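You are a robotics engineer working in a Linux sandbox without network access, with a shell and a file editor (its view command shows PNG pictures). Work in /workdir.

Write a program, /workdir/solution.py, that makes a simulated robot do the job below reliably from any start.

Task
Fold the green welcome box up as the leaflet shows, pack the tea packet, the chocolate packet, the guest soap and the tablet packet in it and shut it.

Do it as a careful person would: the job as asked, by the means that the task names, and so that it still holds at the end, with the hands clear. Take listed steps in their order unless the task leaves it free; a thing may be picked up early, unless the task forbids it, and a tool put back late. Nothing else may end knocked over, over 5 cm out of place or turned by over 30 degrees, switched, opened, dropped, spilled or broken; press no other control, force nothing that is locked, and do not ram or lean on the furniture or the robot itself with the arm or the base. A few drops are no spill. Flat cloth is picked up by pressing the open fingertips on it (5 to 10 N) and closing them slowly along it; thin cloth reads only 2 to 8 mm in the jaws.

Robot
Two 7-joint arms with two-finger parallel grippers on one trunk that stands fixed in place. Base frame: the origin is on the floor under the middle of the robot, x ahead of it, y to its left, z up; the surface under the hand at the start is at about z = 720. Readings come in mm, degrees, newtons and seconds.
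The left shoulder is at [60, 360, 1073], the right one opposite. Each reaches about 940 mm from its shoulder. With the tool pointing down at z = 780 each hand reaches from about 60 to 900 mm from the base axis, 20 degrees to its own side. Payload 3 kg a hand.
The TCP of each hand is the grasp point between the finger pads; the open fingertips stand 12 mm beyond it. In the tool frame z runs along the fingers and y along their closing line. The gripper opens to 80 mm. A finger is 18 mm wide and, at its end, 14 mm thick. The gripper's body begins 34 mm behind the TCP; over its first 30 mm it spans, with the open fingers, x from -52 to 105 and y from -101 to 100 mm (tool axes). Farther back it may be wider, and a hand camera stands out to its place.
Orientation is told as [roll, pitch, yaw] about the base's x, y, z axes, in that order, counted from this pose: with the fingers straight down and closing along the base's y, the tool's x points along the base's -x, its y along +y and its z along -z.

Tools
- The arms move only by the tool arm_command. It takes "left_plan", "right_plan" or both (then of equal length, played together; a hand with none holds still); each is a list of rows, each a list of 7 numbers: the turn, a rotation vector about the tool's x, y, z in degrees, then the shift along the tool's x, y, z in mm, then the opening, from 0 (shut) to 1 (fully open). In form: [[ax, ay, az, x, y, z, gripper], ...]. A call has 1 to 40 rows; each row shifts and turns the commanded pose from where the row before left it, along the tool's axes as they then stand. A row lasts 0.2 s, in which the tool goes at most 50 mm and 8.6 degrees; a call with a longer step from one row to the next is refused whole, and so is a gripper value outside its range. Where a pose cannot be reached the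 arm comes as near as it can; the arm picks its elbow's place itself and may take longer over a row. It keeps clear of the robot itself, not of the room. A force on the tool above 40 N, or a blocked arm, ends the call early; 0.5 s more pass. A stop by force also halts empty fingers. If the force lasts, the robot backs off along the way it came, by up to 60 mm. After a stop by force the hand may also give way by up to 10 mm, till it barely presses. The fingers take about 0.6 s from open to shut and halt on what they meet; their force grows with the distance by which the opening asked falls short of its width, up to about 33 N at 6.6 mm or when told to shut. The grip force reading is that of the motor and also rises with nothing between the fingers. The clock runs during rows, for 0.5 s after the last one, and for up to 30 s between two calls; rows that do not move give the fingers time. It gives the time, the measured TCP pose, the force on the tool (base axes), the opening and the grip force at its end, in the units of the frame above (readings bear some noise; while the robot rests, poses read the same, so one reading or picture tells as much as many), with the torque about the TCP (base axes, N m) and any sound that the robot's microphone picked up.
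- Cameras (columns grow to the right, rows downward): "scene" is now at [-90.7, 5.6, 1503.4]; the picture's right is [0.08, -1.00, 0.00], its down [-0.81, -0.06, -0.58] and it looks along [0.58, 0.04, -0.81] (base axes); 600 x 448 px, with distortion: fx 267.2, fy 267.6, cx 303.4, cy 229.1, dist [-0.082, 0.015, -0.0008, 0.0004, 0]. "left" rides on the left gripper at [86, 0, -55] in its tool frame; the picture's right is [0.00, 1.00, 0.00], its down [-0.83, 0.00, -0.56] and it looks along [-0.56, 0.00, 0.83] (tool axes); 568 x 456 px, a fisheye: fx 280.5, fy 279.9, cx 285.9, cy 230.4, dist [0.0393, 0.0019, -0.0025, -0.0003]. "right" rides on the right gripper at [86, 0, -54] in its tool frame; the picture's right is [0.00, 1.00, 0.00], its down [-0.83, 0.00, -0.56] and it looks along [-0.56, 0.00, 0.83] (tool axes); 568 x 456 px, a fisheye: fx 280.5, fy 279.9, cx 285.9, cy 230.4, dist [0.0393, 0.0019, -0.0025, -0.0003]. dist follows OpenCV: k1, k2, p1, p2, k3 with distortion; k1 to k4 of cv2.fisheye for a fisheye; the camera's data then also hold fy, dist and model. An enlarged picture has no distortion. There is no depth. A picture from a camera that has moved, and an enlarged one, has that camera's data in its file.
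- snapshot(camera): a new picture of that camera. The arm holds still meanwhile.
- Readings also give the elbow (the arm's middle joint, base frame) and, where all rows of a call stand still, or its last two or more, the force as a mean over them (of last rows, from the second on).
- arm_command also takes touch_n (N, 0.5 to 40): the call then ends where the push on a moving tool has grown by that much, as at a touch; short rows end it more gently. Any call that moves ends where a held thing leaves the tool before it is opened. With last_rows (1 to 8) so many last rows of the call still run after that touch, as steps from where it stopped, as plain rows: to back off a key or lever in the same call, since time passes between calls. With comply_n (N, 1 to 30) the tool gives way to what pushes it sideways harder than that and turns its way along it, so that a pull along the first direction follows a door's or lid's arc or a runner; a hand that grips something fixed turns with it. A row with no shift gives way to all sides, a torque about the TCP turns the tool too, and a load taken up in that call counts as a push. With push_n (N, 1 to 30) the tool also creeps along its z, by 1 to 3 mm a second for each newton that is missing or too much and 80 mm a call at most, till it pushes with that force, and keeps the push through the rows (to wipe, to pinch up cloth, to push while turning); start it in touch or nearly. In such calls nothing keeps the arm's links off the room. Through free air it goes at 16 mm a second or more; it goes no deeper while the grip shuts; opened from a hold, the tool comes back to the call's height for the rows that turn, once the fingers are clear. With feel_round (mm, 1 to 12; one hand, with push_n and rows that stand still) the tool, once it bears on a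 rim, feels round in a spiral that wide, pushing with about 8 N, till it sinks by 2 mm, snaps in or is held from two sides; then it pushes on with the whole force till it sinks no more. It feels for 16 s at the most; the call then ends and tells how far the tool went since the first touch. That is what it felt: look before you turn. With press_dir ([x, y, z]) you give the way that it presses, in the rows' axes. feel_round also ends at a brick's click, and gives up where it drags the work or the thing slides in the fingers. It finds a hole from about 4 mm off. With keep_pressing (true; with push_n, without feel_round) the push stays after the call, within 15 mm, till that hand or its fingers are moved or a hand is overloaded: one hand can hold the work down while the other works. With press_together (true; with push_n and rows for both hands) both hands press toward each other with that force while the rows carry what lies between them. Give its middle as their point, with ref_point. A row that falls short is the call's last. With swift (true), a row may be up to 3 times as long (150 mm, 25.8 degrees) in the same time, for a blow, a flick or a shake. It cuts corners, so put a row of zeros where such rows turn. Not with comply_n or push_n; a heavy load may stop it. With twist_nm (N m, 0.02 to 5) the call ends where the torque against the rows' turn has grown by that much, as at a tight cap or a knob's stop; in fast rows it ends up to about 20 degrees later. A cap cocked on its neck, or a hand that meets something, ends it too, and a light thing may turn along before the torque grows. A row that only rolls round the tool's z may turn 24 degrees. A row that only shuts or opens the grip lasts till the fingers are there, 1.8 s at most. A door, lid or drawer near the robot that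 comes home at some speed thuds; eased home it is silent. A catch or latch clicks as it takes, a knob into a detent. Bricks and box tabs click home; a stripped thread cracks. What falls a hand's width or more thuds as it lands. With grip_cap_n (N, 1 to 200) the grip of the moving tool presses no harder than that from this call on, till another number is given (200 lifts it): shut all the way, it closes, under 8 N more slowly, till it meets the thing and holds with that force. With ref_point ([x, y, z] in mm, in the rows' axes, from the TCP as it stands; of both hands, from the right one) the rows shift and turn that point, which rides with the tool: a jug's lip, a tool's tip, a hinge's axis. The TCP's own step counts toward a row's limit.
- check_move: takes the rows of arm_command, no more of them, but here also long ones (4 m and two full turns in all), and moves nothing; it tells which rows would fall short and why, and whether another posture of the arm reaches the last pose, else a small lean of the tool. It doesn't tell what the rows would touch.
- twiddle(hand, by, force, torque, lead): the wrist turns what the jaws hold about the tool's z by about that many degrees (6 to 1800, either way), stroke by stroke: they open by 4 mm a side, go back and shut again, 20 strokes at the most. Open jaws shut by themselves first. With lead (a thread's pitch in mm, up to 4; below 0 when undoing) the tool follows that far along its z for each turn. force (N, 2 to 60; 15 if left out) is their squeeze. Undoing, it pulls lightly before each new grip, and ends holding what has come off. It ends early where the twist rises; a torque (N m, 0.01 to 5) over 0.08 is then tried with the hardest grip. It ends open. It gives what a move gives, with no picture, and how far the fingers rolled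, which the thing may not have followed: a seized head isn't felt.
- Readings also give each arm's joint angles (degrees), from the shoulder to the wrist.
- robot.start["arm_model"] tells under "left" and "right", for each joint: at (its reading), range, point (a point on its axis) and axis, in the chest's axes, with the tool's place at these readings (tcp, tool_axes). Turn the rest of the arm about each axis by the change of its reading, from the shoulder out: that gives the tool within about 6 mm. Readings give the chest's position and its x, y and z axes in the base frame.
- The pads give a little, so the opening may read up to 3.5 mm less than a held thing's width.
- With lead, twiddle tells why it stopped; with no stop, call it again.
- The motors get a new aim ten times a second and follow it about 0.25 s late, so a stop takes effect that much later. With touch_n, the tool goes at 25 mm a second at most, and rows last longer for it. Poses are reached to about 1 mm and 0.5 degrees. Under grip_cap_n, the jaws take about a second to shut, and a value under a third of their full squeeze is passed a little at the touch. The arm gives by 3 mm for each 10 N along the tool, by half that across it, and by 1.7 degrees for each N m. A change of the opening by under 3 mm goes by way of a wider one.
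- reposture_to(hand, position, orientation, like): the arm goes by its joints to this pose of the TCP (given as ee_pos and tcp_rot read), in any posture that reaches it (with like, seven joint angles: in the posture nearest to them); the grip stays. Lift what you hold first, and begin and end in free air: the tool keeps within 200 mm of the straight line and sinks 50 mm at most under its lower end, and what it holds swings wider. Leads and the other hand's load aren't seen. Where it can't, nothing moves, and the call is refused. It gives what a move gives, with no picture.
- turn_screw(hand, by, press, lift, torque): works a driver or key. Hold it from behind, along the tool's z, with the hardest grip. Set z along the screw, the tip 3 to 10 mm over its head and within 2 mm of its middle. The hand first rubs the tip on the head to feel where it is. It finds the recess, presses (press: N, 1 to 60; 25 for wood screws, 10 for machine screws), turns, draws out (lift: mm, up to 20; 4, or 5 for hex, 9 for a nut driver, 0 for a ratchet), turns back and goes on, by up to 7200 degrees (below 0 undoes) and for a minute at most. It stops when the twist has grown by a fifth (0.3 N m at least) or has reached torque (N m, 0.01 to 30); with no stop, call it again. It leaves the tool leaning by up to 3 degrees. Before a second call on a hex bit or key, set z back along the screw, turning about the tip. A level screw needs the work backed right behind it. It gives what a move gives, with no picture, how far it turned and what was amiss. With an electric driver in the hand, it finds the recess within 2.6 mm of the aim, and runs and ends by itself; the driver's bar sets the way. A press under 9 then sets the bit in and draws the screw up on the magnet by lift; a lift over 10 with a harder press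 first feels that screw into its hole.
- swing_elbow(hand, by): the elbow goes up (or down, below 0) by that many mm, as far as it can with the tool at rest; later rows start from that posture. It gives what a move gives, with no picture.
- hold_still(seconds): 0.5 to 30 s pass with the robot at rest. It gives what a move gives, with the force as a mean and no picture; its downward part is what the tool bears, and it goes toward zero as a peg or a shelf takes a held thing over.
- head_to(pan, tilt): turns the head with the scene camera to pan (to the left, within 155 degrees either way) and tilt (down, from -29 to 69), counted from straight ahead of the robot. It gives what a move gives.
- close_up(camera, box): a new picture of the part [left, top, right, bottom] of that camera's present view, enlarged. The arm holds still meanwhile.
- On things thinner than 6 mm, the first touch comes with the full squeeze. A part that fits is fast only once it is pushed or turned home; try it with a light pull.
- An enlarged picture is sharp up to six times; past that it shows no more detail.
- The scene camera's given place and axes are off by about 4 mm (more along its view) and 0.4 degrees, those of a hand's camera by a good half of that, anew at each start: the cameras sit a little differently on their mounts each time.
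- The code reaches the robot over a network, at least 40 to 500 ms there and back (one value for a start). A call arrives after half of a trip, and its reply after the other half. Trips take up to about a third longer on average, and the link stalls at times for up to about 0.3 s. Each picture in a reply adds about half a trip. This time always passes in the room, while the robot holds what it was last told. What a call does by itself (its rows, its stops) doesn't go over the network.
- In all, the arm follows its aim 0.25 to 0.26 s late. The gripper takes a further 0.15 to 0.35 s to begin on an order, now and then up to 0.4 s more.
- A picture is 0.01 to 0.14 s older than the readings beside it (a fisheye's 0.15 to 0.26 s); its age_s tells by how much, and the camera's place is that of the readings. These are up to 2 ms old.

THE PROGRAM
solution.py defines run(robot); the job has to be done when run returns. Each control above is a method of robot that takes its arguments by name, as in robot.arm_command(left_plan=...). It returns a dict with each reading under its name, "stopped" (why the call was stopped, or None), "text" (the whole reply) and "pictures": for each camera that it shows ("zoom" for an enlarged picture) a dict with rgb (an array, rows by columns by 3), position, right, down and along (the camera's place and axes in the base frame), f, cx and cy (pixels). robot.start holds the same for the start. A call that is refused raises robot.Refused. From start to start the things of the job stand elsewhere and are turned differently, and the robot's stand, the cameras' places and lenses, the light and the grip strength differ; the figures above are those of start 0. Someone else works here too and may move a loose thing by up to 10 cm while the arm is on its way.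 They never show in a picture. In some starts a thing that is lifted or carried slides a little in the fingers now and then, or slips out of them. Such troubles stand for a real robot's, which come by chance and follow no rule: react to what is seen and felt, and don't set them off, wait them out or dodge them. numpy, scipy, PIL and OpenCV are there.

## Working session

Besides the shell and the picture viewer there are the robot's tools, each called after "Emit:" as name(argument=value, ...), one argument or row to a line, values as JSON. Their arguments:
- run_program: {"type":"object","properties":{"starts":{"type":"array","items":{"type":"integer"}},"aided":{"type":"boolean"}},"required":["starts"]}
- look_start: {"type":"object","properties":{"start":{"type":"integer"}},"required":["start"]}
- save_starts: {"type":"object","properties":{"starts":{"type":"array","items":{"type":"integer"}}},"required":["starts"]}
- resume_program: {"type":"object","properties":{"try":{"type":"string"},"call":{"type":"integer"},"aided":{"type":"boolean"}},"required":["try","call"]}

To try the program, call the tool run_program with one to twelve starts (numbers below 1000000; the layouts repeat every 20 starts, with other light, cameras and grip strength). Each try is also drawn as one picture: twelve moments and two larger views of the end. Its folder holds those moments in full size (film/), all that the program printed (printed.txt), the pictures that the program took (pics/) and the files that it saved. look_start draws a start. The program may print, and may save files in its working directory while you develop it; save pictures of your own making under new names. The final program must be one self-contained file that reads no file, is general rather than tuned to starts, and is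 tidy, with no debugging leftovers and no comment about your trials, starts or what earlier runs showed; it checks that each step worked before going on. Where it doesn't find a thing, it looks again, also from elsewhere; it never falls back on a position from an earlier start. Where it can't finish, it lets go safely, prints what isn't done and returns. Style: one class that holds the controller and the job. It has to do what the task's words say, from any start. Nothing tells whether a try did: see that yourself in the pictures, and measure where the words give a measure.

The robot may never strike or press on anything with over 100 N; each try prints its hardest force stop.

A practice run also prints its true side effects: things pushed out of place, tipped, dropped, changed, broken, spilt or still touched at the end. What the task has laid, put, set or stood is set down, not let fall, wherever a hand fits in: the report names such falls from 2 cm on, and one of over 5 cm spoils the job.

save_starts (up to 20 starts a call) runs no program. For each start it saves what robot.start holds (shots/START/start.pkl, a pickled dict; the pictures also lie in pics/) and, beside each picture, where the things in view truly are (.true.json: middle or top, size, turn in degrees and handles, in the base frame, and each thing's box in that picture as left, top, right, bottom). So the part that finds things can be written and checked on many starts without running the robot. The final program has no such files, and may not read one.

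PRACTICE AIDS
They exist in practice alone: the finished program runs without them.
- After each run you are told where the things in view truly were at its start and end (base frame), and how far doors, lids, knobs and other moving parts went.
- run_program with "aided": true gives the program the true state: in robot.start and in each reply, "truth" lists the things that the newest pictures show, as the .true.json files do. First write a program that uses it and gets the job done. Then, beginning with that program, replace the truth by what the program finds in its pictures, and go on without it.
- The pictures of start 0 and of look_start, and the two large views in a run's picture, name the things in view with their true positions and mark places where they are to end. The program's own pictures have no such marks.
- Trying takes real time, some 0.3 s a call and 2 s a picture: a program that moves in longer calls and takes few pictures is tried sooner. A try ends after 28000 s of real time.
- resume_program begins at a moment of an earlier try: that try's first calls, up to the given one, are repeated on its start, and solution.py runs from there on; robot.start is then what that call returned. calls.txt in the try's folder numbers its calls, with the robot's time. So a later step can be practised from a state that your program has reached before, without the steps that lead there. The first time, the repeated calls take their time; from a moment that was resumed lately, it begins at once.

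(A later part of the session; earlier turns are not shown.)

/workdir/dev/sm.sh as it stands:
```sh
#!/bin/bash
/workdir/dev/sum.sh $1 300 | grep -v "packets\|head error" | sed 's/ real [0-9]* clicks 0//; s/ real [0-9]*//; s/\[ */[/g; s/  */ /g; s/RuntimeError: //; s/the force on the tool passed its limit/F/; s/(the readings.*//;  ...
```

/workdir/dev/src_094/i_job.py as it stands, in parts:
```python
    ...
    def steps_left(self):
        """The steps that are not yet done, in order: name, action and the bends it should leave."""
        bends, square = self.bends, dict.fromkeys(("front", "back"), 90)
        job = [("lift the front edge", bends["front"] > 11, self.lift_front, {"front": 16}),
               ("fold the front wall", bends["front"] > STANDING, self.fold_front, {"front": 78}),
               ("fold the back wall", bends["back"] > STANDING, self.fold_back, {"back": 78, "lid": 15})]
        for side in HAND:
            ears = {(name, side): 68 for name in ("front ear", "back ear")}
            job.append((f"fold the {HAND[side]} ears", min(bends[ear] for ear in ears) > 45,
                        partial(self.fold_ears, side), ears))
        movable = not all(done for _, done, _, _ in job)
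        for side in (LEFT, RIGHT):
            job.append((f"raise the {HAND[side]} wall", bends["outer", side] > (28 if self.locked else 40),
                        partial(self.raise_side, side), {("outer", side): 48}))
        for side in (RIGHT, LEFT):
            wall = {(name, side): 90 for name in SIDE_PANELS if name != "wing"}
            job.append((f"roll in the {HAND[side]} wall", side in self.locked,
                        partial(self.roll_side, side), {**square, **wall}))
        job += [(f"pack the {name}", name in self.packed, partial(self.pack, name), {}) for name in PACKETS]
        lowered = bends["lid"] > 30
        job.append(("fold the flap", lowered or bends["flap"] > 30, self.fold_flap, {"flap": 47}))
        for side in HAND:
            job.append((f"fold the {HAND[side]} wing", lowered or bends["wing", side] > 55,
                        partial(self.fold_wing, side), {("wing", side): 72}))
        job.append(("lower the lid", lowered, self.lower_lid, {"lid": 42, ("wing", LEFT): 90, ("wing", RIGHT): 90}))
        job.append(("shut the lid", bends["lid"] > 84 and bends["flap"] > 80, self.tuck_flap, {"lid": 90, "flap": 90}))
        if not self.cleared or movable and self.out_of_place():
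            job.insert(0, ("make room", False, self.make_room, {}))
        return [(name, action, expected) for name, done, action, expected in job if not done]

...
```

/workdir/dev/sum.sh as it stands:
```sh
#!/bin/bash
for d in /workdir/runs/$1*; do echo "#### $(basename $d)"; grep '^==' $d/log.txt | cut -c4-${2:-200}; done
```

Emit:
run_program(
  starts=[42,44,46,49,51,53,54,55],
  aided=true,
)

```text
start 42: the program ran to its end; ended at 1140 s after 541 calls; force stops 2, the hardest at 40 N; side effects: none; picture: runs/095_start42/film.png
truly, at the start (base frame, mm): green welcome box middle [381.0, 96.0, 721.0], turned -106.0 degrees; tea packet middle [498.0, 412.0, 731.0], turned 168.0 degrees; green welcome box inside top [385.0, 95.0, 723.0], turned -106.0 degrees; chocolate packet middle [720.0, 414.0, 728.0], turned -51.0 degrees; guest soap middle [502.0, -192.0, 729.0], turned 30.0 degrees; tablet packet middle [526.0, -271.0, 729.0], turned 15.0 degrees; green welcome box right lid wing middle [516.0, -56.0, 721.0], turned to 0.0 degrees (shut 90.0, open 0.0); green welcome box tuck flap middle [622.0, 27.0, 721.0], turned to -0.0 degrees (shut 90.0, open 0.0); green welcome box lid middle [545.0, 49.0, 721.0], turned to -0.0 degrees (shut 90.0, open 0.0); green welcome box right back ear middle [429.0, -42.0, 721.0], turned to 0.0 degrees (shut 90.0, open 0.0); welcome box leaflet middle [794.0, -136.0, 853.0], turned -86.0 degrees; green welcome box left inner wall middle [435.0, 282.0, 721.0], turned to 0.0 degrees (shut 90.0, open 0.0); green welcome box left wall top middle [426.0, 251.0, 721.0], turned to 0.0 degrees (shut 90.0, open 0.0); green welcome box left outer wall middle [417.0, 219.0, 721.0], turned to -0.0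 degrees (shut 90.0, open 0.0); green welcome box back wall middle [464.0, 72.0, 721.0], turned to -0.0 degrees (shut 90.0, open 0.0); green welcome box left front ear middle [333.0, 235.0, 721.0], turned to -0.0 degrees (shut 90.0, open 0.0)
truly, at the end (base frame, mm): green welcome box middle [490.0, 3.0, 721.0], turned -90.0 degrees; tea packet middle [490.0, 36.0, 734.0], turned -180.0 degrees; green welcome box inside top [494.0, 2.0, 723.0], turned -90.0 degrees; chocolate packet middle [489.0, 40.0, 753.0], turned 1.0 degrees; guest soap middle [488.0, -35.0, 732.0], turned 0.0 degrees; tablet packet middle [492.0, -38.0, 751.0], turned 0.0 degrees; green welcome box left wall top middle [490.0, 98.0, 781.0], turned to 88.9 degrees (shut 90.0, open 0.0); green welcome box right wall top middle [490.0, -93.0, 781.0], turned to 88.0 degrees (shut 90.0, open 0.0); green welcome box left outer wall middle [490.0, 101.0, 751.0], turned to 89.5 degrees (shut 90.0, open 0.0); green welcome box left lid wing middle [490.0, 90.0, 757.0], turned to 88.9 degrees (shut 90.0, open 0.0); green welcome box left front ear middle [458.0, 98.0, 750.0], turned to 89.5 degrees (shut 90.0, open 0.0); green welcome box right outer wall middle [490.0, -96.0, 751.0], turned to 89.5 degrees (shut 90.0, open 0.0); green welcome box left inner wall middle [490.0, 94.0, 752.0], turned to 90.4 degrees (shut 90.0, open 0.0); green welcome box right lid wing middle [490.0, -85.0, 757.0], turned to 88.9 degrees (shut 90.0, open 0.0); green welcome box right front ear middle [458.0, -93.0, 750.0], turned to 89.5 degrees (shut 90.0, open 0.0); green welcome box right inner wall middle [490.0, -89.0, 752.0], turned to 91.3 degrees (shut 90.0, open 0.0)
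truly, parts that move: green welcome box right lid wing turns from 90 (shut) to 0 (open) degrees: 0 at the start, 0 to 131.6 on the way, 88.9 at the end; green welcome box tuck flap turns from 90 (shut) to 0 (open) degrees: -0 at the start, -0 to 109.4 on the way, 89.1 at the end; green welcome box lid turns from 90 (shut) to 0 (open) degrees: -0 at the start, -1.3 to 90.5 on the way, 90.5 at the end; green welcome box right back ear turns from 90 (shut) to 0 (open) degrees: 0 at the start, -4.4 to 133.2 on the way, 89.5 at the end; green welcome box left inner wall turns from 90 (shut) to 0 (open) degrees: 0 at the start, 0 to 102.8 on the way, 90.4 at the end; green welcome box left wall top turns from 90 (shut) to 0 (open) degrees: 0 at the start, -0.5 to 99.2 on the way, 88.9 at the end; green welcome box left outer wall turns from 90 (shut) to 0 (open) degrees: -0 at the start, -0 to 99.9 on the way, 89.5 at the end; green welcome box back wall turns from 90 (shut) to 0 (open) degrees: -0 at the start, -0 to 91.3 on the way, 91.3 at the end

start 44: the program ran to its end; ended at 970 s after 445 calls; force stops 4, the hardest at 51 N; side effects: none; picture: runs/095_start44/film.png
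truly, at the start (base frame, mm): green welcome box middle [476.0, -33.0, 721.0], turned -92.0 degrees; tea packet middle [737.0, 202.0, 731.0], turned 171.0 degrees; green welcome box inside top [480.0, -34.0, 723.0], turned -92.0 degrees; chocolate packet middle [468.0, 262.0, 728.0], turned 173.0 degrees; guest soap middle [642.0, -229.0, 729.0], turned -175.0 degrees; tablet packet middle [617.0, -404.0, 729.0], turned -101.0 degrees; green welcome box right inner wall middle [470.0, -227.0, 721.0], turned to -0.0 degrees (shut 90.0, open 0.0); green welcome box left inner wall middle [482.0, 160.0, 721.0], turned to -0.0 degrees (shut 90.0, open 0.0); green welcome box right wall top middle [471.0, -194.0, 721.0], turned to -0.0 degrees (shut 90.0, open 0.0); green welcome box left wall top middle [481.0, 127.0, 721.0], turned to -0.0 degrees (shut 90.0, open 0.0); green welcome box right outer wall middle [472.0, -161.0, 721.0], turned to -0.0 degrees (shut 90.0, open 0.0); green welcome box left outer wall middle [480.0, 94.0, 721.0], turned to -0.0 degrees (shut 90.0, open 0.0); green welcome box left back ear middle [565.0, 84.0, 721.0], turned to 0.0 degrees (shut 90.0, open 0.0); green welcome box right front ear middle [388.0, -151.0, 722.0], turned to -0.0 degrees (shut 90.0, open 0.0); green welcome box right back ear middle [557.0, -156.0, 721.0], turned to 0.0 degrees (shut 90.0, open 0.0); green welcome box left front ear middle [395.0, 89.0, 721.0], turned to -0.0 degrees (shut 90.0, open 0.0)
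truly, at the end (base frame, mm): green welcome box middle [514.0, -7.0, 721.0], turned -87.0 degrees; tea packet middle [738.0, 335.0, 731.0], turned -177.0 degrees; green welcome box inside top [518.0, -6.0, 723.0], turned -87.0 degrees; chocolate packet middle [468.0, 335.0, 728.0], turned -179.0 degrees; guest soap middle [529.0, -335.0, 729.0], turned -180.0 degrees; tablet packet middle [617.0, -404.0, 729.0], turned -101.0 degrees; green welcome box left inner wall middle [507.0, 149.0, 797.0], turned to 1.4 degrees (shut 90.0, open 0.0); green welcome box right inner wall middle [519.0, -117.0, 795.0], turned to 22.2 degrees (shut 90.0, open 0.0); green welcome box right wall top middle [520.0, -139.0, 772.0], turned to 60.1 degrees (shut 90.0, open 0.0); green welcome box left lid wing middle [604.0, 106.0, 830.0], turned to -1.4 degrees (shut 90.0, open 0.0); green welcome box left wall top middle [508.0, 130.0, 771.0], turned to 1.3 degrees (shut 90.0, open 0.0); green welcome box right lid wing middle [613.0, -111.0, 830.0], turned to 0.7 degrees (shut 90.0, open 0.0); green welcome box right front ear middle [475.0, -109.0, 756.0], turned to 76.2 degrees (shut 90.0, open 0.0); green welcome box right outer wall middle [520.0, -123.0, 745.0], turned to 53.1 degrees (shut 90.0, open 0.0); green welcome box left front ear middle [466.0, 92.0, 756.0], turned to 75.2 degrees (shut 90.0, open 0.0); green welcome box left outer wall middle [509.0, 110.0, 745.0], turned to 52.1 degrees (shut 90.0, open 0.0)
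truly, parts that move: green welcome box right inner wall turns from 90 (shut) to 0 (open) degrees: -0 at the start, -0 to 113.5 on the way, 22.2 at the end; green welcome box left inner wall turns from 90 (shut) to 0 (open) degrees: -0 at the start, -1.5 to 8.1 on the way, 1.4 at the end; green welcome box right wall top turns from 90 (shut) to 0 (open) degrees: -0 at the start, -0.6 to 102.3 on the way, 60.1 at the end; green welcome box left wall top turns from 90 (shut) to 0 (open) degrees: -0 at the start, -1.5 to 12.8 on the way, 1.3 at the end; green welcome box right outer wall turns from 90 (shut) to 0 (open) degrees: -0 at the start, -0.1 to 101.4 on the way, 53.1 at the end; green welcome box left outer wall turns from 90 (shut) to 0 (open) degrees: -0 at the start, -0 to 99.9 on the way, 52.1 at the end; green welcome box left back ear turns from 90 (shut) to 0 (open) degrees: 0 at the start, -1.1 to 136.4 on the way, 77.2 at the end; green welcome box right front ear turns from 90 (shut) to 0 (open) degrees: -0 at the start, -0 to 134.7 on the way, 76.2 at the end

start 46: the program ran to its end; ended at 976 s after 410 calls; force stops 3, the hardest at 52 N; side effects: none; picture: runs/095_start46/film.png
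truly, at the start (base frame, mm): green welcome box middle [438.0, 25.0, 721.0], turned -97.0 degrees; tea packet middle [692.0, 171.0, 731.0], turned -146.0 degrees; green welcome box inside top [442.0, 24.0, 723.0], turned -97.0 degrees; chocolate packet middle [473.0, 399.0, 728.0], turned -131.0 degrees; guest soap middle [496.0, -296.0, 729.0], turned -28.0 degrees; tablet packet middle [620.0, -210.0, 729.0], turned -171.0 degrees; green welcome box left back ear middle [536.0, 134.0, 721.0], turned to 0.0 degrees (shut 90.0, open 0.0); green welcome box left inner wall middle [461.0, 217.0, 721.0], turned to 0.0 degrees (shut 90.0, open 0.0); green welcome box left wall top middle [457.0, 184.0, 721.0], turned to 0.0 degrees (shut 90.0, open 0.0); green welcome box left outer wall middle [453.0, 152.0, 721.0], turned to -0.0 degrees (shut 90.0, open 0.0); green welcome box left lid wing middle [621.0, 112.0, 721.0], turned to 0.0 degrees (shut 90.0, open 0.0); welcome box leaflet middle [834.0, -119.0, 853.0], turned -89.0 degrees; green welcome box left front ear middle [368.0, 154.0, 721.0], turned to -0.0 degrees (shut 90.0, open 0.0); green welcome box back wall middle [523.0, 14.0, 721.0], turned to -0.0 degrees (shut 90.0, open 0.0); green welcome box right lid wing middle [595.0, -104.0, 721.0], turned to 0.0 degrees (shut 90.0, open 0.0); green welcome box lid middle [607.0, 4.0, 721.0], turned to -0.0 degrees (shut 90.0, open 0.0)
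truly, at the end (base frame, mm): green welcome box middle [509.0, 3.0, 721.0], turned -90.0 degrees; tea packet middle [693.0, 336.0, 731.0], turned 179.0 degrees; green welcome box inside top [513.0, 3.0, 723.0], turned -90.0 degrees; chocolate packet middle [473.0, 399.0, 728.0], turned -131.0 degrees; guest soap middle [499.0, -334.0, 729.0], turned 0.0 degrees; tablet packet middle [621.0, -335.0, 729.0], turned -179.0 degrees; green welcome box left inner wall middle [508.0, 162.0, 794.0], turned to 1.2 degrees (shut 90.0, open 0.0); green welcome box left lid wing middle [584.0, 112.0, 834.0], turned to -1.4 degrees (shut 90.0, open 0.0); green welcome box right lid wing middle [585.0, -105.0, 835.0], turned to 0.4 degrees (shut 90.0, open 0.0); green welcome box right inner wall middle [509.0, -106.0, 796.0], turned to 25.3 degrees (shut 90.0, open 0.0); green welcome box left wall top middle [508.0, 142.0, 769.0], turned to 1.2 degrees (shut 90.0, open 0.0); green welcome box right wall top middle [509.0, -128.0, 773.0], turned to 56.9 degrees (shut 90.0, open 0.0); green welcome box left front ear middle [468.0, 103.0, 755.0], turned to 78.3 degrees (shut 90.0, open 0.0); green welcome box left outer wall middle [508.0, 121.0, 744.0], turned to 49.5 degrees (shut 90.0, open 0.0); green welcome box right front ear middle [469.0, -97.0, 755.0], turned to 79.1 degrees (shut 90.0, open 0.0); green welcome box right outer wall middle [509.0, -112.0, 746.0], turned to 54.3 degrees (shut 90.0, open 0.0)
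truly, parts that move: green welcome box left back ear turns from 90 (shut) to 0 (open) degrees: 0 at the start, -1.1 to 135.4 on the way, 77 at the end; green welcome box left inner wall turns from 90 (shut) to 0 (open) degrees: 0 at the start, 0 to 7.1 on the way, 1.2 at the end; green welcome box left wall top turns from 90 (shut) to 0 (open) degrees: 0 at the start, -0.6 to 12 on the way, 1.2 at the end; green welcome box left outer wall turns from 90 (shut) to 0 (open) degrees: -0 at the start, -0 to 99.6 on the way, 49.5 at the end; green welcome box left lid wing turns from 90 (shut) to 0 (open) degrees: 0 at the start, -1.5 to 1.3 on the way, -1.4 at the end; green welcome box left front ear turns from 90 (shut) to 0 (open) degrees: -0 at the start, -0 to 137.5 on the way, 78.3 at the end; green welcome box back wall turns from 90 (shut) to 0 (open) degrees: -0 at the start, -0 to 89.7 on the way, 78.5 at the end; green welcome box right lid wing turns from 90 (shut) to 0 (open) degrees: 0 at the start, 0 to 0.5 on the way, 0.4 at the end

start 49: the program ran to its end; ended at 885 s after 384 calls; force stops 4, the hardest at 47 N; side effects: none; picture: runs/095_start49/film.png
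truly, at the start (base frame, mm): green welcome box middle [434.0, -92.0, 721.0], turned -86.0 degrees; tea packet middle [526.0, 177.0, 731.0], turned 147.0 degrees; green welcome box inside top [438.0, -91.0, 723.0], turned -86.0 degrees; chocolate packet middle [458.0, 288.0, 728.0], turned -129.0 degrees; guest soap middle [690.0, -287.0, 729.0], turned -161.0 degrees; tablet packet middle [594.0, -333.0, 729.0], turned -96.0 degrees; green welcome box right back ear middle [528.0, -205.0, 721.0], turned to 0.0 degrees (shut 90.0, open 0.0); green welcome box right lid wing middle [613.0, -187.0, 721.0], turned to 0.0 degrees (shut 90.0, open 0.0); green welcome box right inner wall middle [449.0, -284.0, 721.0], turned to 0.0 degrees (shut 90.0, open 0.0); green welcome box right wall top middle [446.0, -252.0, 721.0], turned to 0.0 degrees (shut 90.0, open 0.0); green welcome box right outer wall middle [444.0, -219.0, 721.0], turned to -0.0 degrees (shut 90.0, open 0.0); green welcome box left lid wing middle [597.0, 30.0, 721.0], turned to 0.0 degrees (shut 90.0, open 0.0); green welcome box left back ear middle [509.0, 34.0, 721.0], turned to 0.0 degrees (shut 90.0, open 0.0); green welcome box back wall middle [520.0, -85.0, 721.0], turned to -0.0 degrees (shut 90.0, open 0.0); green welcome box lid middle [604.0, -79.0, 721.0], turned to -0.0 degrees (shut 90.0, open 0.0); green welcome box left inner wall middle [419.0, 101.0, 721.0], turned to 0.0 degrees (shut 90.0, open 0.0)
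truly, at the end (base frame, mm): green welcome box middle [506.0, -4.0, 721.0], turned -90.0 degrees; tea packet middle [563.0, 334.0, 731.0], turned -178.0 degrees; green welcome box inside top [510.0, -4.0, 723.0], turned -90.0 degrees; chocolate packet middle [460.0, 335.0, 728.0], turned 180.0 degrees; guest soap middle [510.0, -369.0, 729.0], turned -180.0 degrees; tablet packet middle [594.0, -333.0, 729.0], turned -96.0 degrees; green welcome box right lid wing middle [571.0, -112.0, 836.0], turned to 0.4 degrees (shut 90.0, open 0.0); green welcome box left lid wing middle [572.0, 105.0, 836.0], turned to -1.2 degrees (shut 90.0, open 0.0); green welcome box left inner wall middle [506.0, 107.0, 796.0], turned to 21.2 degrees (shut 90.0, open 0.0); green welcome box left wall top middle [506.0, 128.0, 772.0], turned to 59.2 degrees (shut 90.0, open 0.0); green welcome box right wall top middle [506.0, -99.0, 781.0], turned to 77.2 degrees (shut 90.0, open 0.0); green welcome box tuck flap middle [575.0, -4.0, 916.0], turned to 1.1 degrees (shut 90.0, open 0.0); green welcome box left outer wall middle [506.0, 112.0, 745.0], turned to 53.6 degrees (shut 90.0, open 0.0); green welcome box right outer wall middle [506.0, -102.0, 751.0], turned to 89.7 degrees (shut 90.0, open 0.0); green welcome box right front ear middle [474.0, -99.0, 750.0], turned to 89.5 degrees (shut 90.0, open 0.0); green welcome box right inner wall middle [506.0, -95.0, 753.0], turned to 101.9 degrees (shut 90.0, open 0.0)
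truly, parts that move: green welcome box right back ear turns from 90 (shut) to 0 (open) degrees: 0 at the start, -3.8 to 134.5 on the way, 89.5 at the end; green welcome box right lid wing turns from 90 (shut) to 0 (open) degrees: 0 at the start, 0 to 1 on the way, 0.4 at the end; green welcome box right inner wall turns from 90 (shut) to 0 (open) degrees: 0 at the start, 0 to 104.4 on the way, 101.9 at the end; green welcome box right wall top turns from 90 (shut) to 0 (open) degrees: 0 at the start, -0.6 to 96.4 on the way, 77.2 at the end; green welcome box right outer wall turns from 90 (shut) to 0 (open) degrees: -0 at the start, -0.1 to 99.5 on the way, 89.7 at the end; green welcome box left lid wing turns from 90 (shut) to 0 (open) degrees: 0 at the start, -1.3 to 0.2 on the way, -1.2 at the end; green welcome box left back ear turns from 90 (shut) to 0 (open) degrees: 0 at the start, -1.1 to 136 on the way, 86.8 at the end; green welcome box back wall turns from 90 (shut) to 0 (open) degrees: -0 at the start, -0 to 89.1 on the way, 83.1 at the end

start 51: the program ran to its end; ended at 1147 s after 531 calls; force stops 2, the hardest at 40 N; side effects: none; picture: runs/095_start51/film.png
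truly, at the start (base frame, mm): green welcome box middle [443.0, 59.0, 721.0], turned -69.0 degrees; tea packet middle [681.0, 323.0, 731.0], turned -108.0 degrees; green welcome box inside top [446.0, 60.0, 723.0], turned -69.0 degrees; chocolate packet middle [567.0, 380.0, 728.0], turned 99.0 degrees; guest soap middle [658.0, -321.0, 729.0], turned -31.0 degrees; tablet packet middle [426.0, -278.0, 729.0], turned -104.0 degrees; green welcome box right inner wall middle [513.0, -121.0, 721.0], turned to 0.0 degrees (shut 90.0, open 0.0); green welcome box left lid wing middle [562.0, 223.0, 721.0], turned to 0.0 degrees (shut 90.0, open 0.0); green welcome box right wall top middle [501.0, -91.0, 721.0], turned to 0.0 degrees (shut 90.0, open 0.0); green welcome box left back ear middle [478.0, 201.0, 721.0], turned to 0.0 degrees (shut 90.0, open 0.0); green welcome box right outer wall middle [489.0, -60.0, 721.0], turned to -0.0 degrees (shut 90.0, open 0.0); green welcome box right back ear middle [565.0, -22.0, 721.0], turned to 0.0 degrees (shut 90.0, open 0.0); green welcome box left inner wall middle [372.0, 239.0, 721.0], turned to 0.0 degrees (shut 90.0, open 0.0); green welcome box left wall top middle [384.0, 209.0, 721.0], turned to 0.0 degrees (shut 90.0, open 0.0); green welcome box right front ear middle [408.0, -84.0, 721.0], turned to -0.0 degrees (shut 90.0, open 0.0); green welcome box lid middle [601.0, 121.0, 721.0], turned to -0.0 degrees (shut 90.0, open 0.0)
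truly, at the end (base frame, mm): green welcome box middle [502.0, -6.0, 721.0], turned -89.0 degrees; tea packet middle [507.0, 26.0, 734.0], turned 0.0 degrees; green welcome box inside top [506.0, -6.0, 723.0], turned -89.0 degrees; chocolate packet middle [503.0, 31.0, 753.0], turned -180.0 degrees; guest soap middle [502.0, -40.0, 732.0], turned 1.0 degrees; tablet packet middle [501.0, -38.0, 751.0], turned -179.0 degrees; green welcome box right lid wing middle [518.0, -96.0, 820.0], turned to 82.3 degrees (shut 90.0, open 0.0); green welcome box left lid wing middle [516.0, 84.0, 820.0], turned to 81.5 degrees (shut 90.0, open 0.0); green welcome box right wall top middle [503.0, -124.0, 780.0], turned to 42.2 degrees (shut 90.0, open 0.0); green welcome box right inner wall middle [503.0, -94.0, 779.0], turned to 76.5 degrees (shut 90.0, open 0.0); green welcome box left wall top middle [500.0, 89.0, 781.0], turned to 80.3 degrees (shut 90.0, open 0.0); green welcome box tuck flap middle [485.0, -7.0, 878.0], turned to 61.8 degrees (shut 90.0, open 0.0); green welcome box right outer wall middle [503.0, -115.0, 749.0], turned to 69.8 degrees (shut 90.0, open 0.0); green welcome box right front ear middle [469.0, -103.0, 752.0], turned to 86.5 degrees (shut 90.0, open 0.0); green welcome box right back ear middle [536.0, -102.0, 751.0], turned to 86.9 degrees (shut 90.0, open 0.0); green welcome box left outer wall middle [500.0, 92.0, 751.0], turned to 89.6 degrees (shut 90.0, open 0.0)
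truly, parts that move: green welcome box right inner wall turns from 90 (shut) to 0 (open) degrees: 0 at the start, 0 to 106.7 on the way, 76.5 at the end; green welcome box left lid wing turns from 90 (shut) to 0 (open) degrees: 0 at the start, -1.5 to 133 on the way, 81.5 at the end; green welcome box right wall top turns from 90 (shut) to 0 (open) degrees: 0 at the start, -0.7 to 78.7 on the way, 42.2 at the end; green welcome box left back ear turns from 90 (shut) to 0 (open) degrees: 0 at the start, -1.1 to 135.1 on the way, 89.5 at the end; green welcome box right outer wall turns from 90 (shut) to 0 (open) degrees: -0 at the start, -0.2 to 100.9 on the way, 69.8 at the end; green welcome box right back ear turns from 90 (shut) to 0 (open) degrees: 0 at the start, -4 to 134.3 on the way, 86.9 at the end; green welcome box left inner wall turns from 90 (shut) to 0 (open) degrees: 0 at the start, 0 to 105.8 on the way, 98.9 at the end; green welcome box left wall top turns from 90 (shut) to 0 (open) degrees: 0 at the start, -0.6 to 91 on the way, 80.3 at the end

start 53: the program ran to its end; ended at 988 s after 444 calls; force stops 3, the hardest at 53 N; side effects: none; picture: runs/095_start53/film.png
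truly, at the start (base frame, mm): green welcome box middle [448.0, -17.0, 721.0], turned -67.0 degrees; tea packet middle [810.0, 327.0, 731.0], turned 42.0 degrees; green welcome box inside top [452.0, -15.0, 723.0], turned -67.0 degrees; chocolate packet middle [526.0, 257.0, 728.0], turned -111.0 degrees; guest soap middle [423.0, -284.0, 729.0], turned 25.0 degrees; tablet packet middle [655.0, -161.0, 729.0], turned 167.0 degrees; green welcome box left lid wing middle [564.0, 150.0, 721.0], turned to 0.0 degrees (shut 90.0, open 0.0); green welcome box right inner wall middle [523.0, -195.0, 721.0], turned to 0.0 degrees (shut 90.0, open 0.0); green welcome box right wall top middle [510.0, -165.0, 721.0], turned to 0.0 degrees (shut 90.0, open 0.0); green welcome box right back ear middle [573.0, -94.0, 721.0], turned to 0.0 degrees (shut 90.0, open 0.0); green welcome box right outer wall middle [498.0, -135.0, 721.0], turned to -0.0 degrees (shut 90.0, open 0.0); green welcome box right lid wing middle [648.0, -50.0, 721.0], turned to 0.0 degrees (shut 90.0, open 0.0); green welcome box left back ear middle [480.0, 127.0, 721.0], turned to 0.0 degrees (shut 90.0, open 0.0); green welcome box tuck flap middle [680.0, 81.0, 721.0], turned to -0.0 degrees (shut 90.0, open 0.0); green welcome box right front ear middle [417.0, -160.0, 721.0], turned to -0.0 degrees (shut 90.0, open 0.0); green welcome box lid middle [605.0, 50.0, 721.0], turned to -0.0 degrees (shut 90.0, open 0.0)
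truly, at the end (base frame, mm): green welcome box middle [510.0, -1.0, 721.0], turned -90.0 degrees; tea packet middle [810.0, 327.0, 731.0], turned 42.0 degrees; green welcome box inside top [514.0, -1.0, 723.0], turned -90.0 degrees; chocolate packet middle [534.0, 332.0, 728.0], turned 0.0 degrees; guest soap middle [408.0, -371.0, 729.0], turned 0.0 degrees; tablet packet middle [631.0, -334.0, 729.0], turned 180.0 degrees; green welcome box left inner wall middle [510.0, 164.0, 789.0], turned to 1.2 degrees (shut 90.0, open 0.0); green welcome box right lid wing middle [587.0, -109.0, 835.0], turned to -1.4 degrees (shut 90.0, open 0.0); green welcome box left lid wing middle [586.0, 108.0, 834.0], turned to -1.4 degrees (shut 90.0, open 0.0); green welcome box right inner wall middle [511.0, -109.0, 799.0], turned to 24.5 degrees (shut 90.0, open 0.0); green welcome box right wall top middle [511.0, -129.0, 775.0], turned to 50.1 degrees (shut 90.0, open 0.0); green welcome box left wall top middle [510.0, 142.0, 765.0], turned to 1.2 degrees (shut 90.0, open 0.0); green welcome box left front ear middle [470.0, 100.0, 755.0], turned to 74.8 degrees (shut 90.0, open 0.0); green welcome box right front ear middle [471.0, -100.0, 755.0], turned to 80.9 degrees (shut 90.0, open 0.0); green welcome box right outer wall middle [511.0, -115.0, 747.0], turned to 58.1 degrees (shut 90.0, open 0.0); green welcome box left outer wall middle [510.0, 119.0, 742.0], turned to 44.1 degrees (shut 90.0, open 0.0)
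truly, parts that move: green welcome box left lid wing turns from 90 (shut) to 0 (open) degrees: 0 at the start, -1.5 to 1.5 on the way, -1.4 at the end; green welcome box right inner wall turns from 90 (shut) to 0 (open) degrees: 0 at the start, 0 to 113.4 on the way, 24.5 at the end; green welcome box right wall top turns from 90 (shut) to 0 (open) degrees: 0 at the start, -0.6 to 91.7 on the way, 50.1 at the end; green welcome box right back ear turns from 90 (shut) to 0 (open) degrees: 0 at the start, -4.1 to 140.4 on the way, 87.9 at the end; green welcome box right outer wall turns from 90 (shut) to 0 (open) degrees: -0 at the start, -0.5 to 103.7 on the way, 58.1 at the end; green welcome box right lid wing turns from 90 (shut) to 0 (open) degrees: 0 at the start, -3.6 to 0.8 on the way, -1.4 at the end; green welcome box left back ear turns from 90 (shut) to 0 (open) degrees: 0 at the start, -1.1 to 136.6 on the way, 77.5 at the end; green welcome box tuck flap turns from 90 (shut) to 0 (open) degrees: -0 at the start, -0 to 4.4 on the way, 1.4 at the end

start 54: the program ran to its end; ended at 1349 s after 728 calls; force stops 0; side effects: none; picture: runs/095_start54/film.png
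truly, at the start (base frame, mm): green welcome box middle [552.0, 17.0, 721.0], turned 144.0 degrees; tea packet middle [598.0, 397.0, 731.0], turned 12.0 degrees; green welcome box inside top [549.0, 14.0, 723.0], turned 144.0 degrees; chocolate packet middle [641.0, 223.0, 728.0], turned -158.0 degrees; guest soap middle [625.0, -278.0, 729.0], turned 164.0 degrees; tablet packet middle [633.0, -381.0, 729.0], turned 102.0 degrees; green welcome box right front ear middle [505.0, 157.0, 721.0], turned to -0.0 degrees (shut 90.0, open 0.0); green welcome box right wall top middle [422.0, 112.0, 721.0], turned to 0.0 degrees (shut 90.0, open 0.0); green welcome box right outer wall middle [448.0, 93.0, 721.0], turned to -0.0 degrees (shut 90.0, open 0.0); green welcome box right inner wall middle [396.0, 131.0, 721.0], turned to 0.0 degrees (shut 90.0, open 0.0); green welcome box left lid wing middle [538.0, -185.0, 721.0], turned to 0.0 degrees (shut 90.0, open 0.0); green welcome box front wall middle [602.0, 87.0, 721.0], turned to 0.0 degrees (shut 90.0, open 0.0); green welcome box tuck flap middle [404.0, -185.0, 721.0], turned to -0.0 degrees (shut 90.0, open 0.0); green welcome box right back ear middle [405.0, 20.0, 721.0], turned to 0.0 degrees (shut 90.0, open 0.0); green welcome box lid middle [451.0, -120.0, 721.0], turned to -0.0 degrees (shut 90.0, open 0.0); green welcome box left back ear middle [599.0, -122.0, 721.0], turned to 0.0 degrees (shut 90.0, open 0.0)
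truly, at the end (base frame, mm): green welcome box middle [505.0, 2.0, 721.0], turned -90.0 degrees; tea packet middle [503.0, 35.0, 734.0], turned -2.0 degrees; green welcome box inside top [509.0, 2.0, 723.0], turned -90.0 degrees; chocolate packet middle [718.0, 383.0, 728.0], turned 176.0 degrees; guest soap middle [534.0, -335.0, 729.0], turned 180.0 degrees; tablet packet middle [633.0, -381.0, 729.0], turned 102.0 degrees; green welcome box left lid wing middle [561.0, 111.0, 836.0], turned to -1.3 degrees (shut 90.0, open 0.0); green welcome box right lid wing middle [562.0, -107.0, 836.0], turned to 0.6 degrees (shut 90.0, open 0.0); green welcome box left wall top middle [505.0, 97.0, 781.0], turned to 90.3 degrees (shut 90.0, open 0.0); green welcome box right wall top middle [506.0, -94.0, 781.0], turned to 88.1 degrees (shut 90.0, open 0.0); green welcome box tuck flap middle [558.0, 2.0, 916.0], turned to 1.0 degrees (shut 90.0, open 0.0); green welcome box left outer wall middle [505.0, 100.0, 751.0], turned to 89.5 degrees (shut 90.0, open 0.0); green welcome box left front ear middle [473.0, 97.0, 750.0], turned to 89.5 degrees (shut 90.0, open 0.0); green welcome box right outer wall middle [506.0, -97.0, 751.0], turned to 89.5 degrees (shut 90.0, open 0.0); green welcome box right front ear middle [474.0, -94.0, 750.0], turned to 89.5 degrees (shut 90.0, open 0.0); green welcome box left inner wall middle [505.0, 93.0, 751.0], turned to 89.0 degrees (shut 90.0, open 0.0)
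truly, parts that move: green welcome box right front ear turns from 90 (shut) to 0 (open) degrees: -0 at the start, -0 to 132 on the way, 89.5 at the end; green welcome box right wall top turns from 90 (shut) to 0 (open) degrees: 0 at the start, -0.6 to 99.2 on the way, 88.1 at the end; green welcome box right outer wall turns from 90 (shut) to 0 (open) degrees: -0 at the start, -0.6 to 99.1 on the way, 89.5 at the end; green welcome box right inner wall turns from 90 (shut) to 0 (open) degrees: 0 at the start, 0 to 96.8 on the way, 91.2 at the end; green welcome box left lid wing turns from 90 (shut) to 0 (open) degrees: 0 at the start, -1.5 to 0.1 on the way, -1.3 at the end; green welcome box front wall turns from 90 (shut) to 0 (open) degrees: 0 at the start, 0 to 129.1 on the way, 89.9 at the end; green welcome box tuck flap turns from 90 (shut) to 0 (open) degrees: -0 at the start, -0.1 to 4.4 on the way, 1 at the end; green welcome box right back ear turns from 90 (shut) to 0 (open) degrees: 0 at the start, -4.3 to 134.2 on the way, 89.5 at the end

start 55: the program did not end by itself; ended at 22937 s after 7766 calls; force stops 0; side effects: none; picture: runs/095_start55/film.png
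truly, at the start (base frame, mm): green welcome box middle [410.0, 65.0, 721.0], turned -116.0 degrees; tea packet middle [461.0, 333.0, 731.0], turned 80.0 degrees; green welcome box inside top [414.0, 63.0, 723.0], turned -116.0 degrees; chocolate packet middle [666.0, 268.0, 728.0], turned 15.0 degrees; guest soap middle [597.0, -244.0, 729.0], turned 63.0 degrees; tablet packet middle [660.0, -127.0, 729.0], turned -139.0 degrees; green welcome box left inner wall middle [495.0, 238.0, 721.0], turned to 0.0 degrees (shut 90.0, open 0.0); green welcome box left wall top middle [481.0, 209.0, 721.0], turned to 0.0 degrees (shut 90.0, open 0.0); green welcome box left outer wall middle [467.0, 180.0, 721.0], turned to -0.0 degrees (shut 90.0, open 0.0); green welcome box left back ear middle [539.0, 135.0, 721.0], turned to 0.0 degrees (shut 90.0, open 0.0); green welcome box right lid wing middle [516.0, -108.0, 721.0], turned to 0.0 degrees (shut 90.0, open 0.0); green welcome box right back ear middle [433.0, -80.0, 721.0], turned to 0.0 degrees (shut 90.0, open 0.0); green welcome box left front ear middle [387.0, 210.0, 721.0], turned to -0.0 degrees (shut 90.0, open 0.0); green welcome box left lid wing middle [612.0, 87.0, 721.0], turned to 0.0 degrees (shut 90.0, open 0.0); green welcome box lid middle [563.0, -10.0, 721.0], turned to -0.0 degrees (shut 90.0, open 0.0); green welcome box back wall middle [488.0, 27.0, 721.0], turned to -0.0 degrees (shut 90.0, open 0.0)
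truly, at the end (base frame, mm): green welcome box middle [410.0, 65.0, 721.0], turned -116.0 degrees; tea packet middle [459.0, 335.0, 731.0], turned -180.0 degrees; green welcome box inside top [414.0, 63.0, 723.0], turned -116.0 degrees; chocolate packet middle [664.0, 337.0, 728.0], turned -1.0 degrees; guest soap middle [605.0, -336.0, 729.0], turned 0.0 degrees; tablet packet middle [516.0, -335.0, 729.0], turned -179.0 degrees; green welcome box left inner wall middle [495.0, 238.0, 721.0], turned to 0.0 degrees (shut 90.0, open 0.0); green welcome box left wall top middle [481.0, 209.0, 721.0], turned to 0.0 degrees (shut 90.0, open 0.0); green welcome box left front ear middle [387.0, 210.0, 721.0], turned to -0.0 degrees (shut 90.0, open 0.0); green welcome box left outer wall middle [467.0, 180.0, 721.0], turned to -0.0 degrees (shut 90.0, open 0.0); green welcome box left back ear middle [539.0, 135.0, 721.0], turned to 0.0 degrees (shut 90.0, open 0.0); green welcome box front wall middle [333.0, 103.0, 721.0], turned to 0.0 degrees (shut 90.0, open 0.0); green welcome box left lid wing middle [612.0, 87.0, 721.0], turned to 0.0 degrees (shut 90.0, open 0.0); green welcome box back wall middle [488.0, 27.0, 721.0], turned to -0.0 degrees (shut 90.0, open 0.0); green welcome box lid middle [563.0, -10.0, 721.0], turned to -0.0 degrees (shut 90.0, open 0.0); green welcome box right front ear middle [281.0, -5.0, 721.0], turned to -0.0 degrees (shut 90.0, open 0.0)
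truly, parts that move: green welcome box left inner wall turns from 90 (shut) to 0 (open) degrees: 0 at the start, 0 to 0 on the way, 0 at the end; green welcome box left wall top turns from 90 (shut) to 0 (open) degrees: 0 at the start, 0 to 0 on the way, 0 at the end; green welcome box left outer wall turns from 90 (shut) to 0 (open) degrees: -0 at the start, -0 to -0 on the way, -0 at the end; green welcome box left back ear turns from 90 (shut) to 0 (open) degrees: 0 at the start, 0 to 0 on the way, 0 at the end; green welcome box right lid wing turns from 90 (shut) to 0 (open) degrees: 0 at the start, 0 to 0 on the way, 0 at the end; green welcome box right back ear turns from 90 (shut) to 0 (open) degrees: 0 at the start, 0 to 0 on the way, 0 at the end; green welcome box left front ear turns from 90 (shut) to 0 (open) degrees: -0 at the start, -0 to -0 on the way, -0 at the end; green welcome box left lid wing turns from 90 (shut) to 0 (open) degrees: 0 at the start, 0 to 0 on the way, 0 at the end
```

```bash
cd /workdir/dev; head -c 200000 ../runs/095_start55/log.txt | grep "==" | head -8 | cut -c1-220; mv ../runs/095_start55 /tmp/095_start55; ./sm.sh 095 2000 | sed 's/see \[[^]]*\] //g; s/front [0-9]*\/?,\? \?//g; s/back [0-9]*\/?,\? \?//g; s/[LR]\(fronte\|backea\) [0-9]*\/[0-9?]*,\? \?//g; s/ t[0-9]* / /g; s/fold the //g' | awk '/^####/{printf "\n%s\n",$0; next} {printf "%s; ",$0}' | sed 's/err \[[-0-9. ]*\] //g' | cut -c1-1500
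```

```text
==   see [410.6  64.7 333.7] err [ 0.6 -0.3 -0.3] 
==   head error [-5.   0.3 -7.6 -0.2 -0.2 -0.4]
==   edge 275 leaflet [769.9 -52.6] 5.0
== STEP make room call 15 t27 real 33 clicks 0
==   packets tea [461. 327.  80.] cho [665. 262.  16.] tab [ 660. -127.   40.] gue [ 597. -242.   64.]
==   packets tea [452. 332.   0.] cho [662. 332.   0.] tab [ 516. -332.    0.] gue [ 604. -336.    0.]
==   packets tea [456. 330.   0.] cho [662. 332.   0.] tab [ 516. -332.    0.] gue [ 604. -336.    0.]
==   packets tea [458. 334.   0.] cho [662. 332.   0.] tab [ 516. -332.    0.] gue [ 604. -336.    0.]

#### 095_start42
 ;  edge 223 leaflet [706.2 -157.3] 4.0; make room #15 | ; make room #46 | ; lift the front edge #60 | ; front wall #85 | ; back wall #104 | TROUBLE stopped in row 8 (right hand): F at 40 N ;  ; back wall #128 | lid 6/6; make room #155 | ; left ears #167 | ; right ears #187 | ; raise the left wall #207 | Louter 51/54; raise the right wall #238 | Router 51/53; roll in the right wall #269 | Louter 47/48, Router 91/90, Rtop 90/88, Rinner 90/?; roll in the left wall #310 clicks 2 | Louter 91/90, Ltop 100/86, Linner 0/93; roll in the left wall #338 clicks 2 | Ltop 90/89, Linner 90/90; pack the tea packet #366 | ; pack the chocolate packet #390 | ; pack the guest soap #406 | ; pack the tablet packet #422 | ; flap #438 | flap 49/49; left wing #460 | flap 44/49, Lwing 78/77; right wing #483 | Rwing 77/75; lower the lid #506 | lid 41/?, Lwing 89/87, Rwing 89/87; shut the lid #520 | lid 93/?, flap 90/?; PRINT The box is folded, packed and shut.; END t1140; 
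#### 095_start44
 ;  edge 273 leaflet [755.9 -106.1] -2.0; make room #16 | TROUBLE the chocolate packet slipped out of the fingers;  ; make room #33 | ; make room #66 | ; lift the front edge #80 | TROUBLE stopped in row 2 (right hand): F at 40 N ;  ; front wall #108 | ; back wall #127 | ; make room #154 | ; left ears #166 | ; right ears #186 | ; raise the left wall #206 | Louter 52/54; raise the right wall #237 | Router 51/54; roll in the right wall #268 | Louter 47/48, Router 58/54, Rtop 13/39, Rinner 92/65; right ears #309 | Louter 53/55, Rtop 9/41, Rinner 85/37; roll in the right wall #329 | TROUBLE stopped in row 3 (right hand): F at 46 N ;  Louter 48/48, Rtop 6/58, Rinner 78/24; roll in the right wall #365 | TROUBLE stopped in row 4 (right hand): F at 51 N ;  Rtop 44/60, Rinner 41/22; right ears #401 | TROUBLE stopped in row 9 (right hand): F at 48 N ;  Louter 35/?, Rtop 40/60, Rinner 33/11; raise the left wall #420 | Louter 50/52, Rtop 45/60, Rinner 37/22; PRINT Not done: roll in the right wall, roll in the left wall, pack the tea packet, pack the cho; END t970; 
#### 095_start46
 ;  edge 273 leaflet [743.4 -128.1] 1.0; make room #15 | ; lift the front edge #58 | ; front wall #83 | ; make room #102 | ; back wall #114 | ; make room #141 | ; left ears #153 | ; right ears #173 | ; raise the left wall #193 | Louter 52/54, ; raise the right wall #224 | Router 50/54; roll in the right wall #255 | Louter 48/49, Router 57/54, Rtop 30/40, Rinner 79/65; right ears #296 | Louter 53/54, Router 49/?, Rtop 36/41, Rinner 85/46; roll in the right wall #316 | TROUBLE stopped in row 4 (right hand): F at 48 N ;  Louter 48/49, Router 58/49, Rtop 2/42, Rinner 83/46; right ears #352 | TROUBLE stopped in row 16 (left hand): F at 40 N ;  Louter 53/54, Router 62/?, Rtop -2/44, Rinner 78/36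; roll in the right wall #374 | TROUBLE stopped in row 4 (right hand): F at 52 N ;  Router 58/54, Rtop 51/57, Rinner 31/25; PRINT Not done: right ears, roll in the right wall, roll in the left wall, pack the tea; END t975; 
#### 095_start49
 ;  edge 323 leaflet [808.8 -223.2] -7.0; make room #14 | TROUBLE the guest soap slipped out of the fingers;  ; make room #44 | ; make room #77 | ; lift the front edge #91 | ; front wall #116 | ; make room #135 | ; back wall #147 | ; make room #174 | ; left ears #186 | ; right ears #206 | ; raise the left wall #226 | Louter 52/54, ; raise the right wall #257 | Router 51/54; roll in the right wall #288 | TROUBLE stopped in row 4 (left hand): F at 40 N ;  Louter 45/47, Router 92/90, Rtop 91/76, Rinner 91/?; roll in the left wall #326 | TROUBLE stopped in row 4 (right hand): F at 40 N ;  Louter 57/54, Ltop 68/48, Linner 58/56; roll in the left wall #351 | TROUBLE stopped in row 2 (right hand): F at 41 N ;  Ltop 84/48, Linner 84/56; roll in the left wall #361 | TROUBLE stopped in row 4 (left hand): F at 47 N ;  Ltop 80/59, Linner 79/21; PRINT Not done: roll in the left wall, pack the tea packet, pack the chocolate packet, pack the ; END t884; 
#### 095_start51
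 ;  edge 323 leaflet [808.1 -79.1] -6.0; make room #14 | ; make room #62 | ; lift the front edge #76 | ; front wall #101 | ; make room #120 | ; back wall #132 | ; make room #159 | ; left ears #171 | ; right ears #191 | ; raise the left wall #211 | Louter 52/55; raise the right wall #242 | Router 51/54; roll in the right wall #273 | TROUBLE stopped in row 3 (left hand): F at 40 N ;  Louter 47/49, Router 91/90, Rtop 90/73, Rinner 90/?; roll in the left wall #311 | TROUBLE stopped in row 3 (right hand): F at 40 N ;  Louter 92/90, Ltop 90/74, Linner 90/?; pack the tea packet #336 | ; pack the chocolate packet #352 | ; pack the guest soap #368 | ; pack the tablet packet #384 | ; flap #400 | flap 50/48; left wing #422 | flap 46/48, Lwing 77/76; right wing #445 | flap 42/38, Rwing 78/75; lower the lid #468 | lid 33/?, Lwing 83/86, Rwing 71/91; shut the lid #482 | lid 22/?, flap 58/62, Lwing 76/76; lower the lid #503 | lid 27/?, Rwing 69/83; lower the lid #517 | Rwing 69/82; PRINT Not done: lower the lid, shut the lid; END t1147; 
#### 095_start53
 ;  edge 275 leaflet [768.3 -35.8] -1.0; make room #15 | ; make room #67 | ; lift the front edge #81 | ; front wall #106 | ; back wall #125 | lid 8/?; make room #152 | ; left ears #164 | ; right ears #184 | ; raise the left wall #204 | Louter 53/55; raise the right wall #235 | Router 51/53; roll in the right wall #266 | Louter 48/49, Router 57/53, Rtop 13/38, Rinner 91/65; right ears #307 | Louter 54/55, Router 65/?, Rtop 20/38, Rinner 95/20; roll in the right wall #328 | TROUBLE stopped in row 3 (right hand): F at 53 N ;  Louter 47/48, Rtop -0/42, Rinner 66/25; right ears #364 | TROUBLE stopped in row 9 (right hand): F at 40 N ;  Louter 35/?, Rtop 0/45, Rinner 62/22; raise the left wall #383 | Louter 50/50, Router 62/56, Rtop 4/45, Rinner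 62/27; roll in the right wall #408 | TROUBLE stopped in row 3 (right hand): F at 52 N ;  Louter 44/44, Rtop 8/50, Rinner 64/24; PRINT Not done: roll in the right wall, roll in the left wall, pack the tea packet, pack the cho; END t988; 
#### 095_start54
 ;  edge 323 leaflet [824.3 -149.1] 1.0; make room #14 | TROUBLE could not pick up the chocolate packet;  ; make room #85 | TROUBLE could not pick up the chocolate packet;  ; make room #143 | ; make room #196 | ; make room #214 | ; lift the front edge #231 | ; front wall #256 | ; make room #275 | ; back wall #287 | ; make room #314 | ; left ears #326 | ; right ears #346 | ; raise the left wall #366 | Louter 52/54; raise the right wall #397 | Router 51/54; roll in the right wall #428 | Louter 44/46, Router 91/90, Rtop 92/88, Rinner 92/?; roll in the left wall #469 clicks 2 | Louter 91/90, Ltop 80/86, Linner 70/94; roll in the left wall #497 clicks 2 | Ltop 80/89; roll in the left wall #525 | Ltop 90/90, Linner 90/89; pack the tea packet #553 | ; pack the chocolate packet #569 | TROUBLE could not pick up the chocolate packet;  ; pack the chocolate packet #622 | TROUBLE could not pick up the chocolate packet;  ; pack the chocolate packet #675 | TROUBLE could not pick up the chocolate packet;  ; PRINT Not done: pack the chocolate packet, pack the guest soap, pack the tablet packet, fold the; END t1349; 
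```

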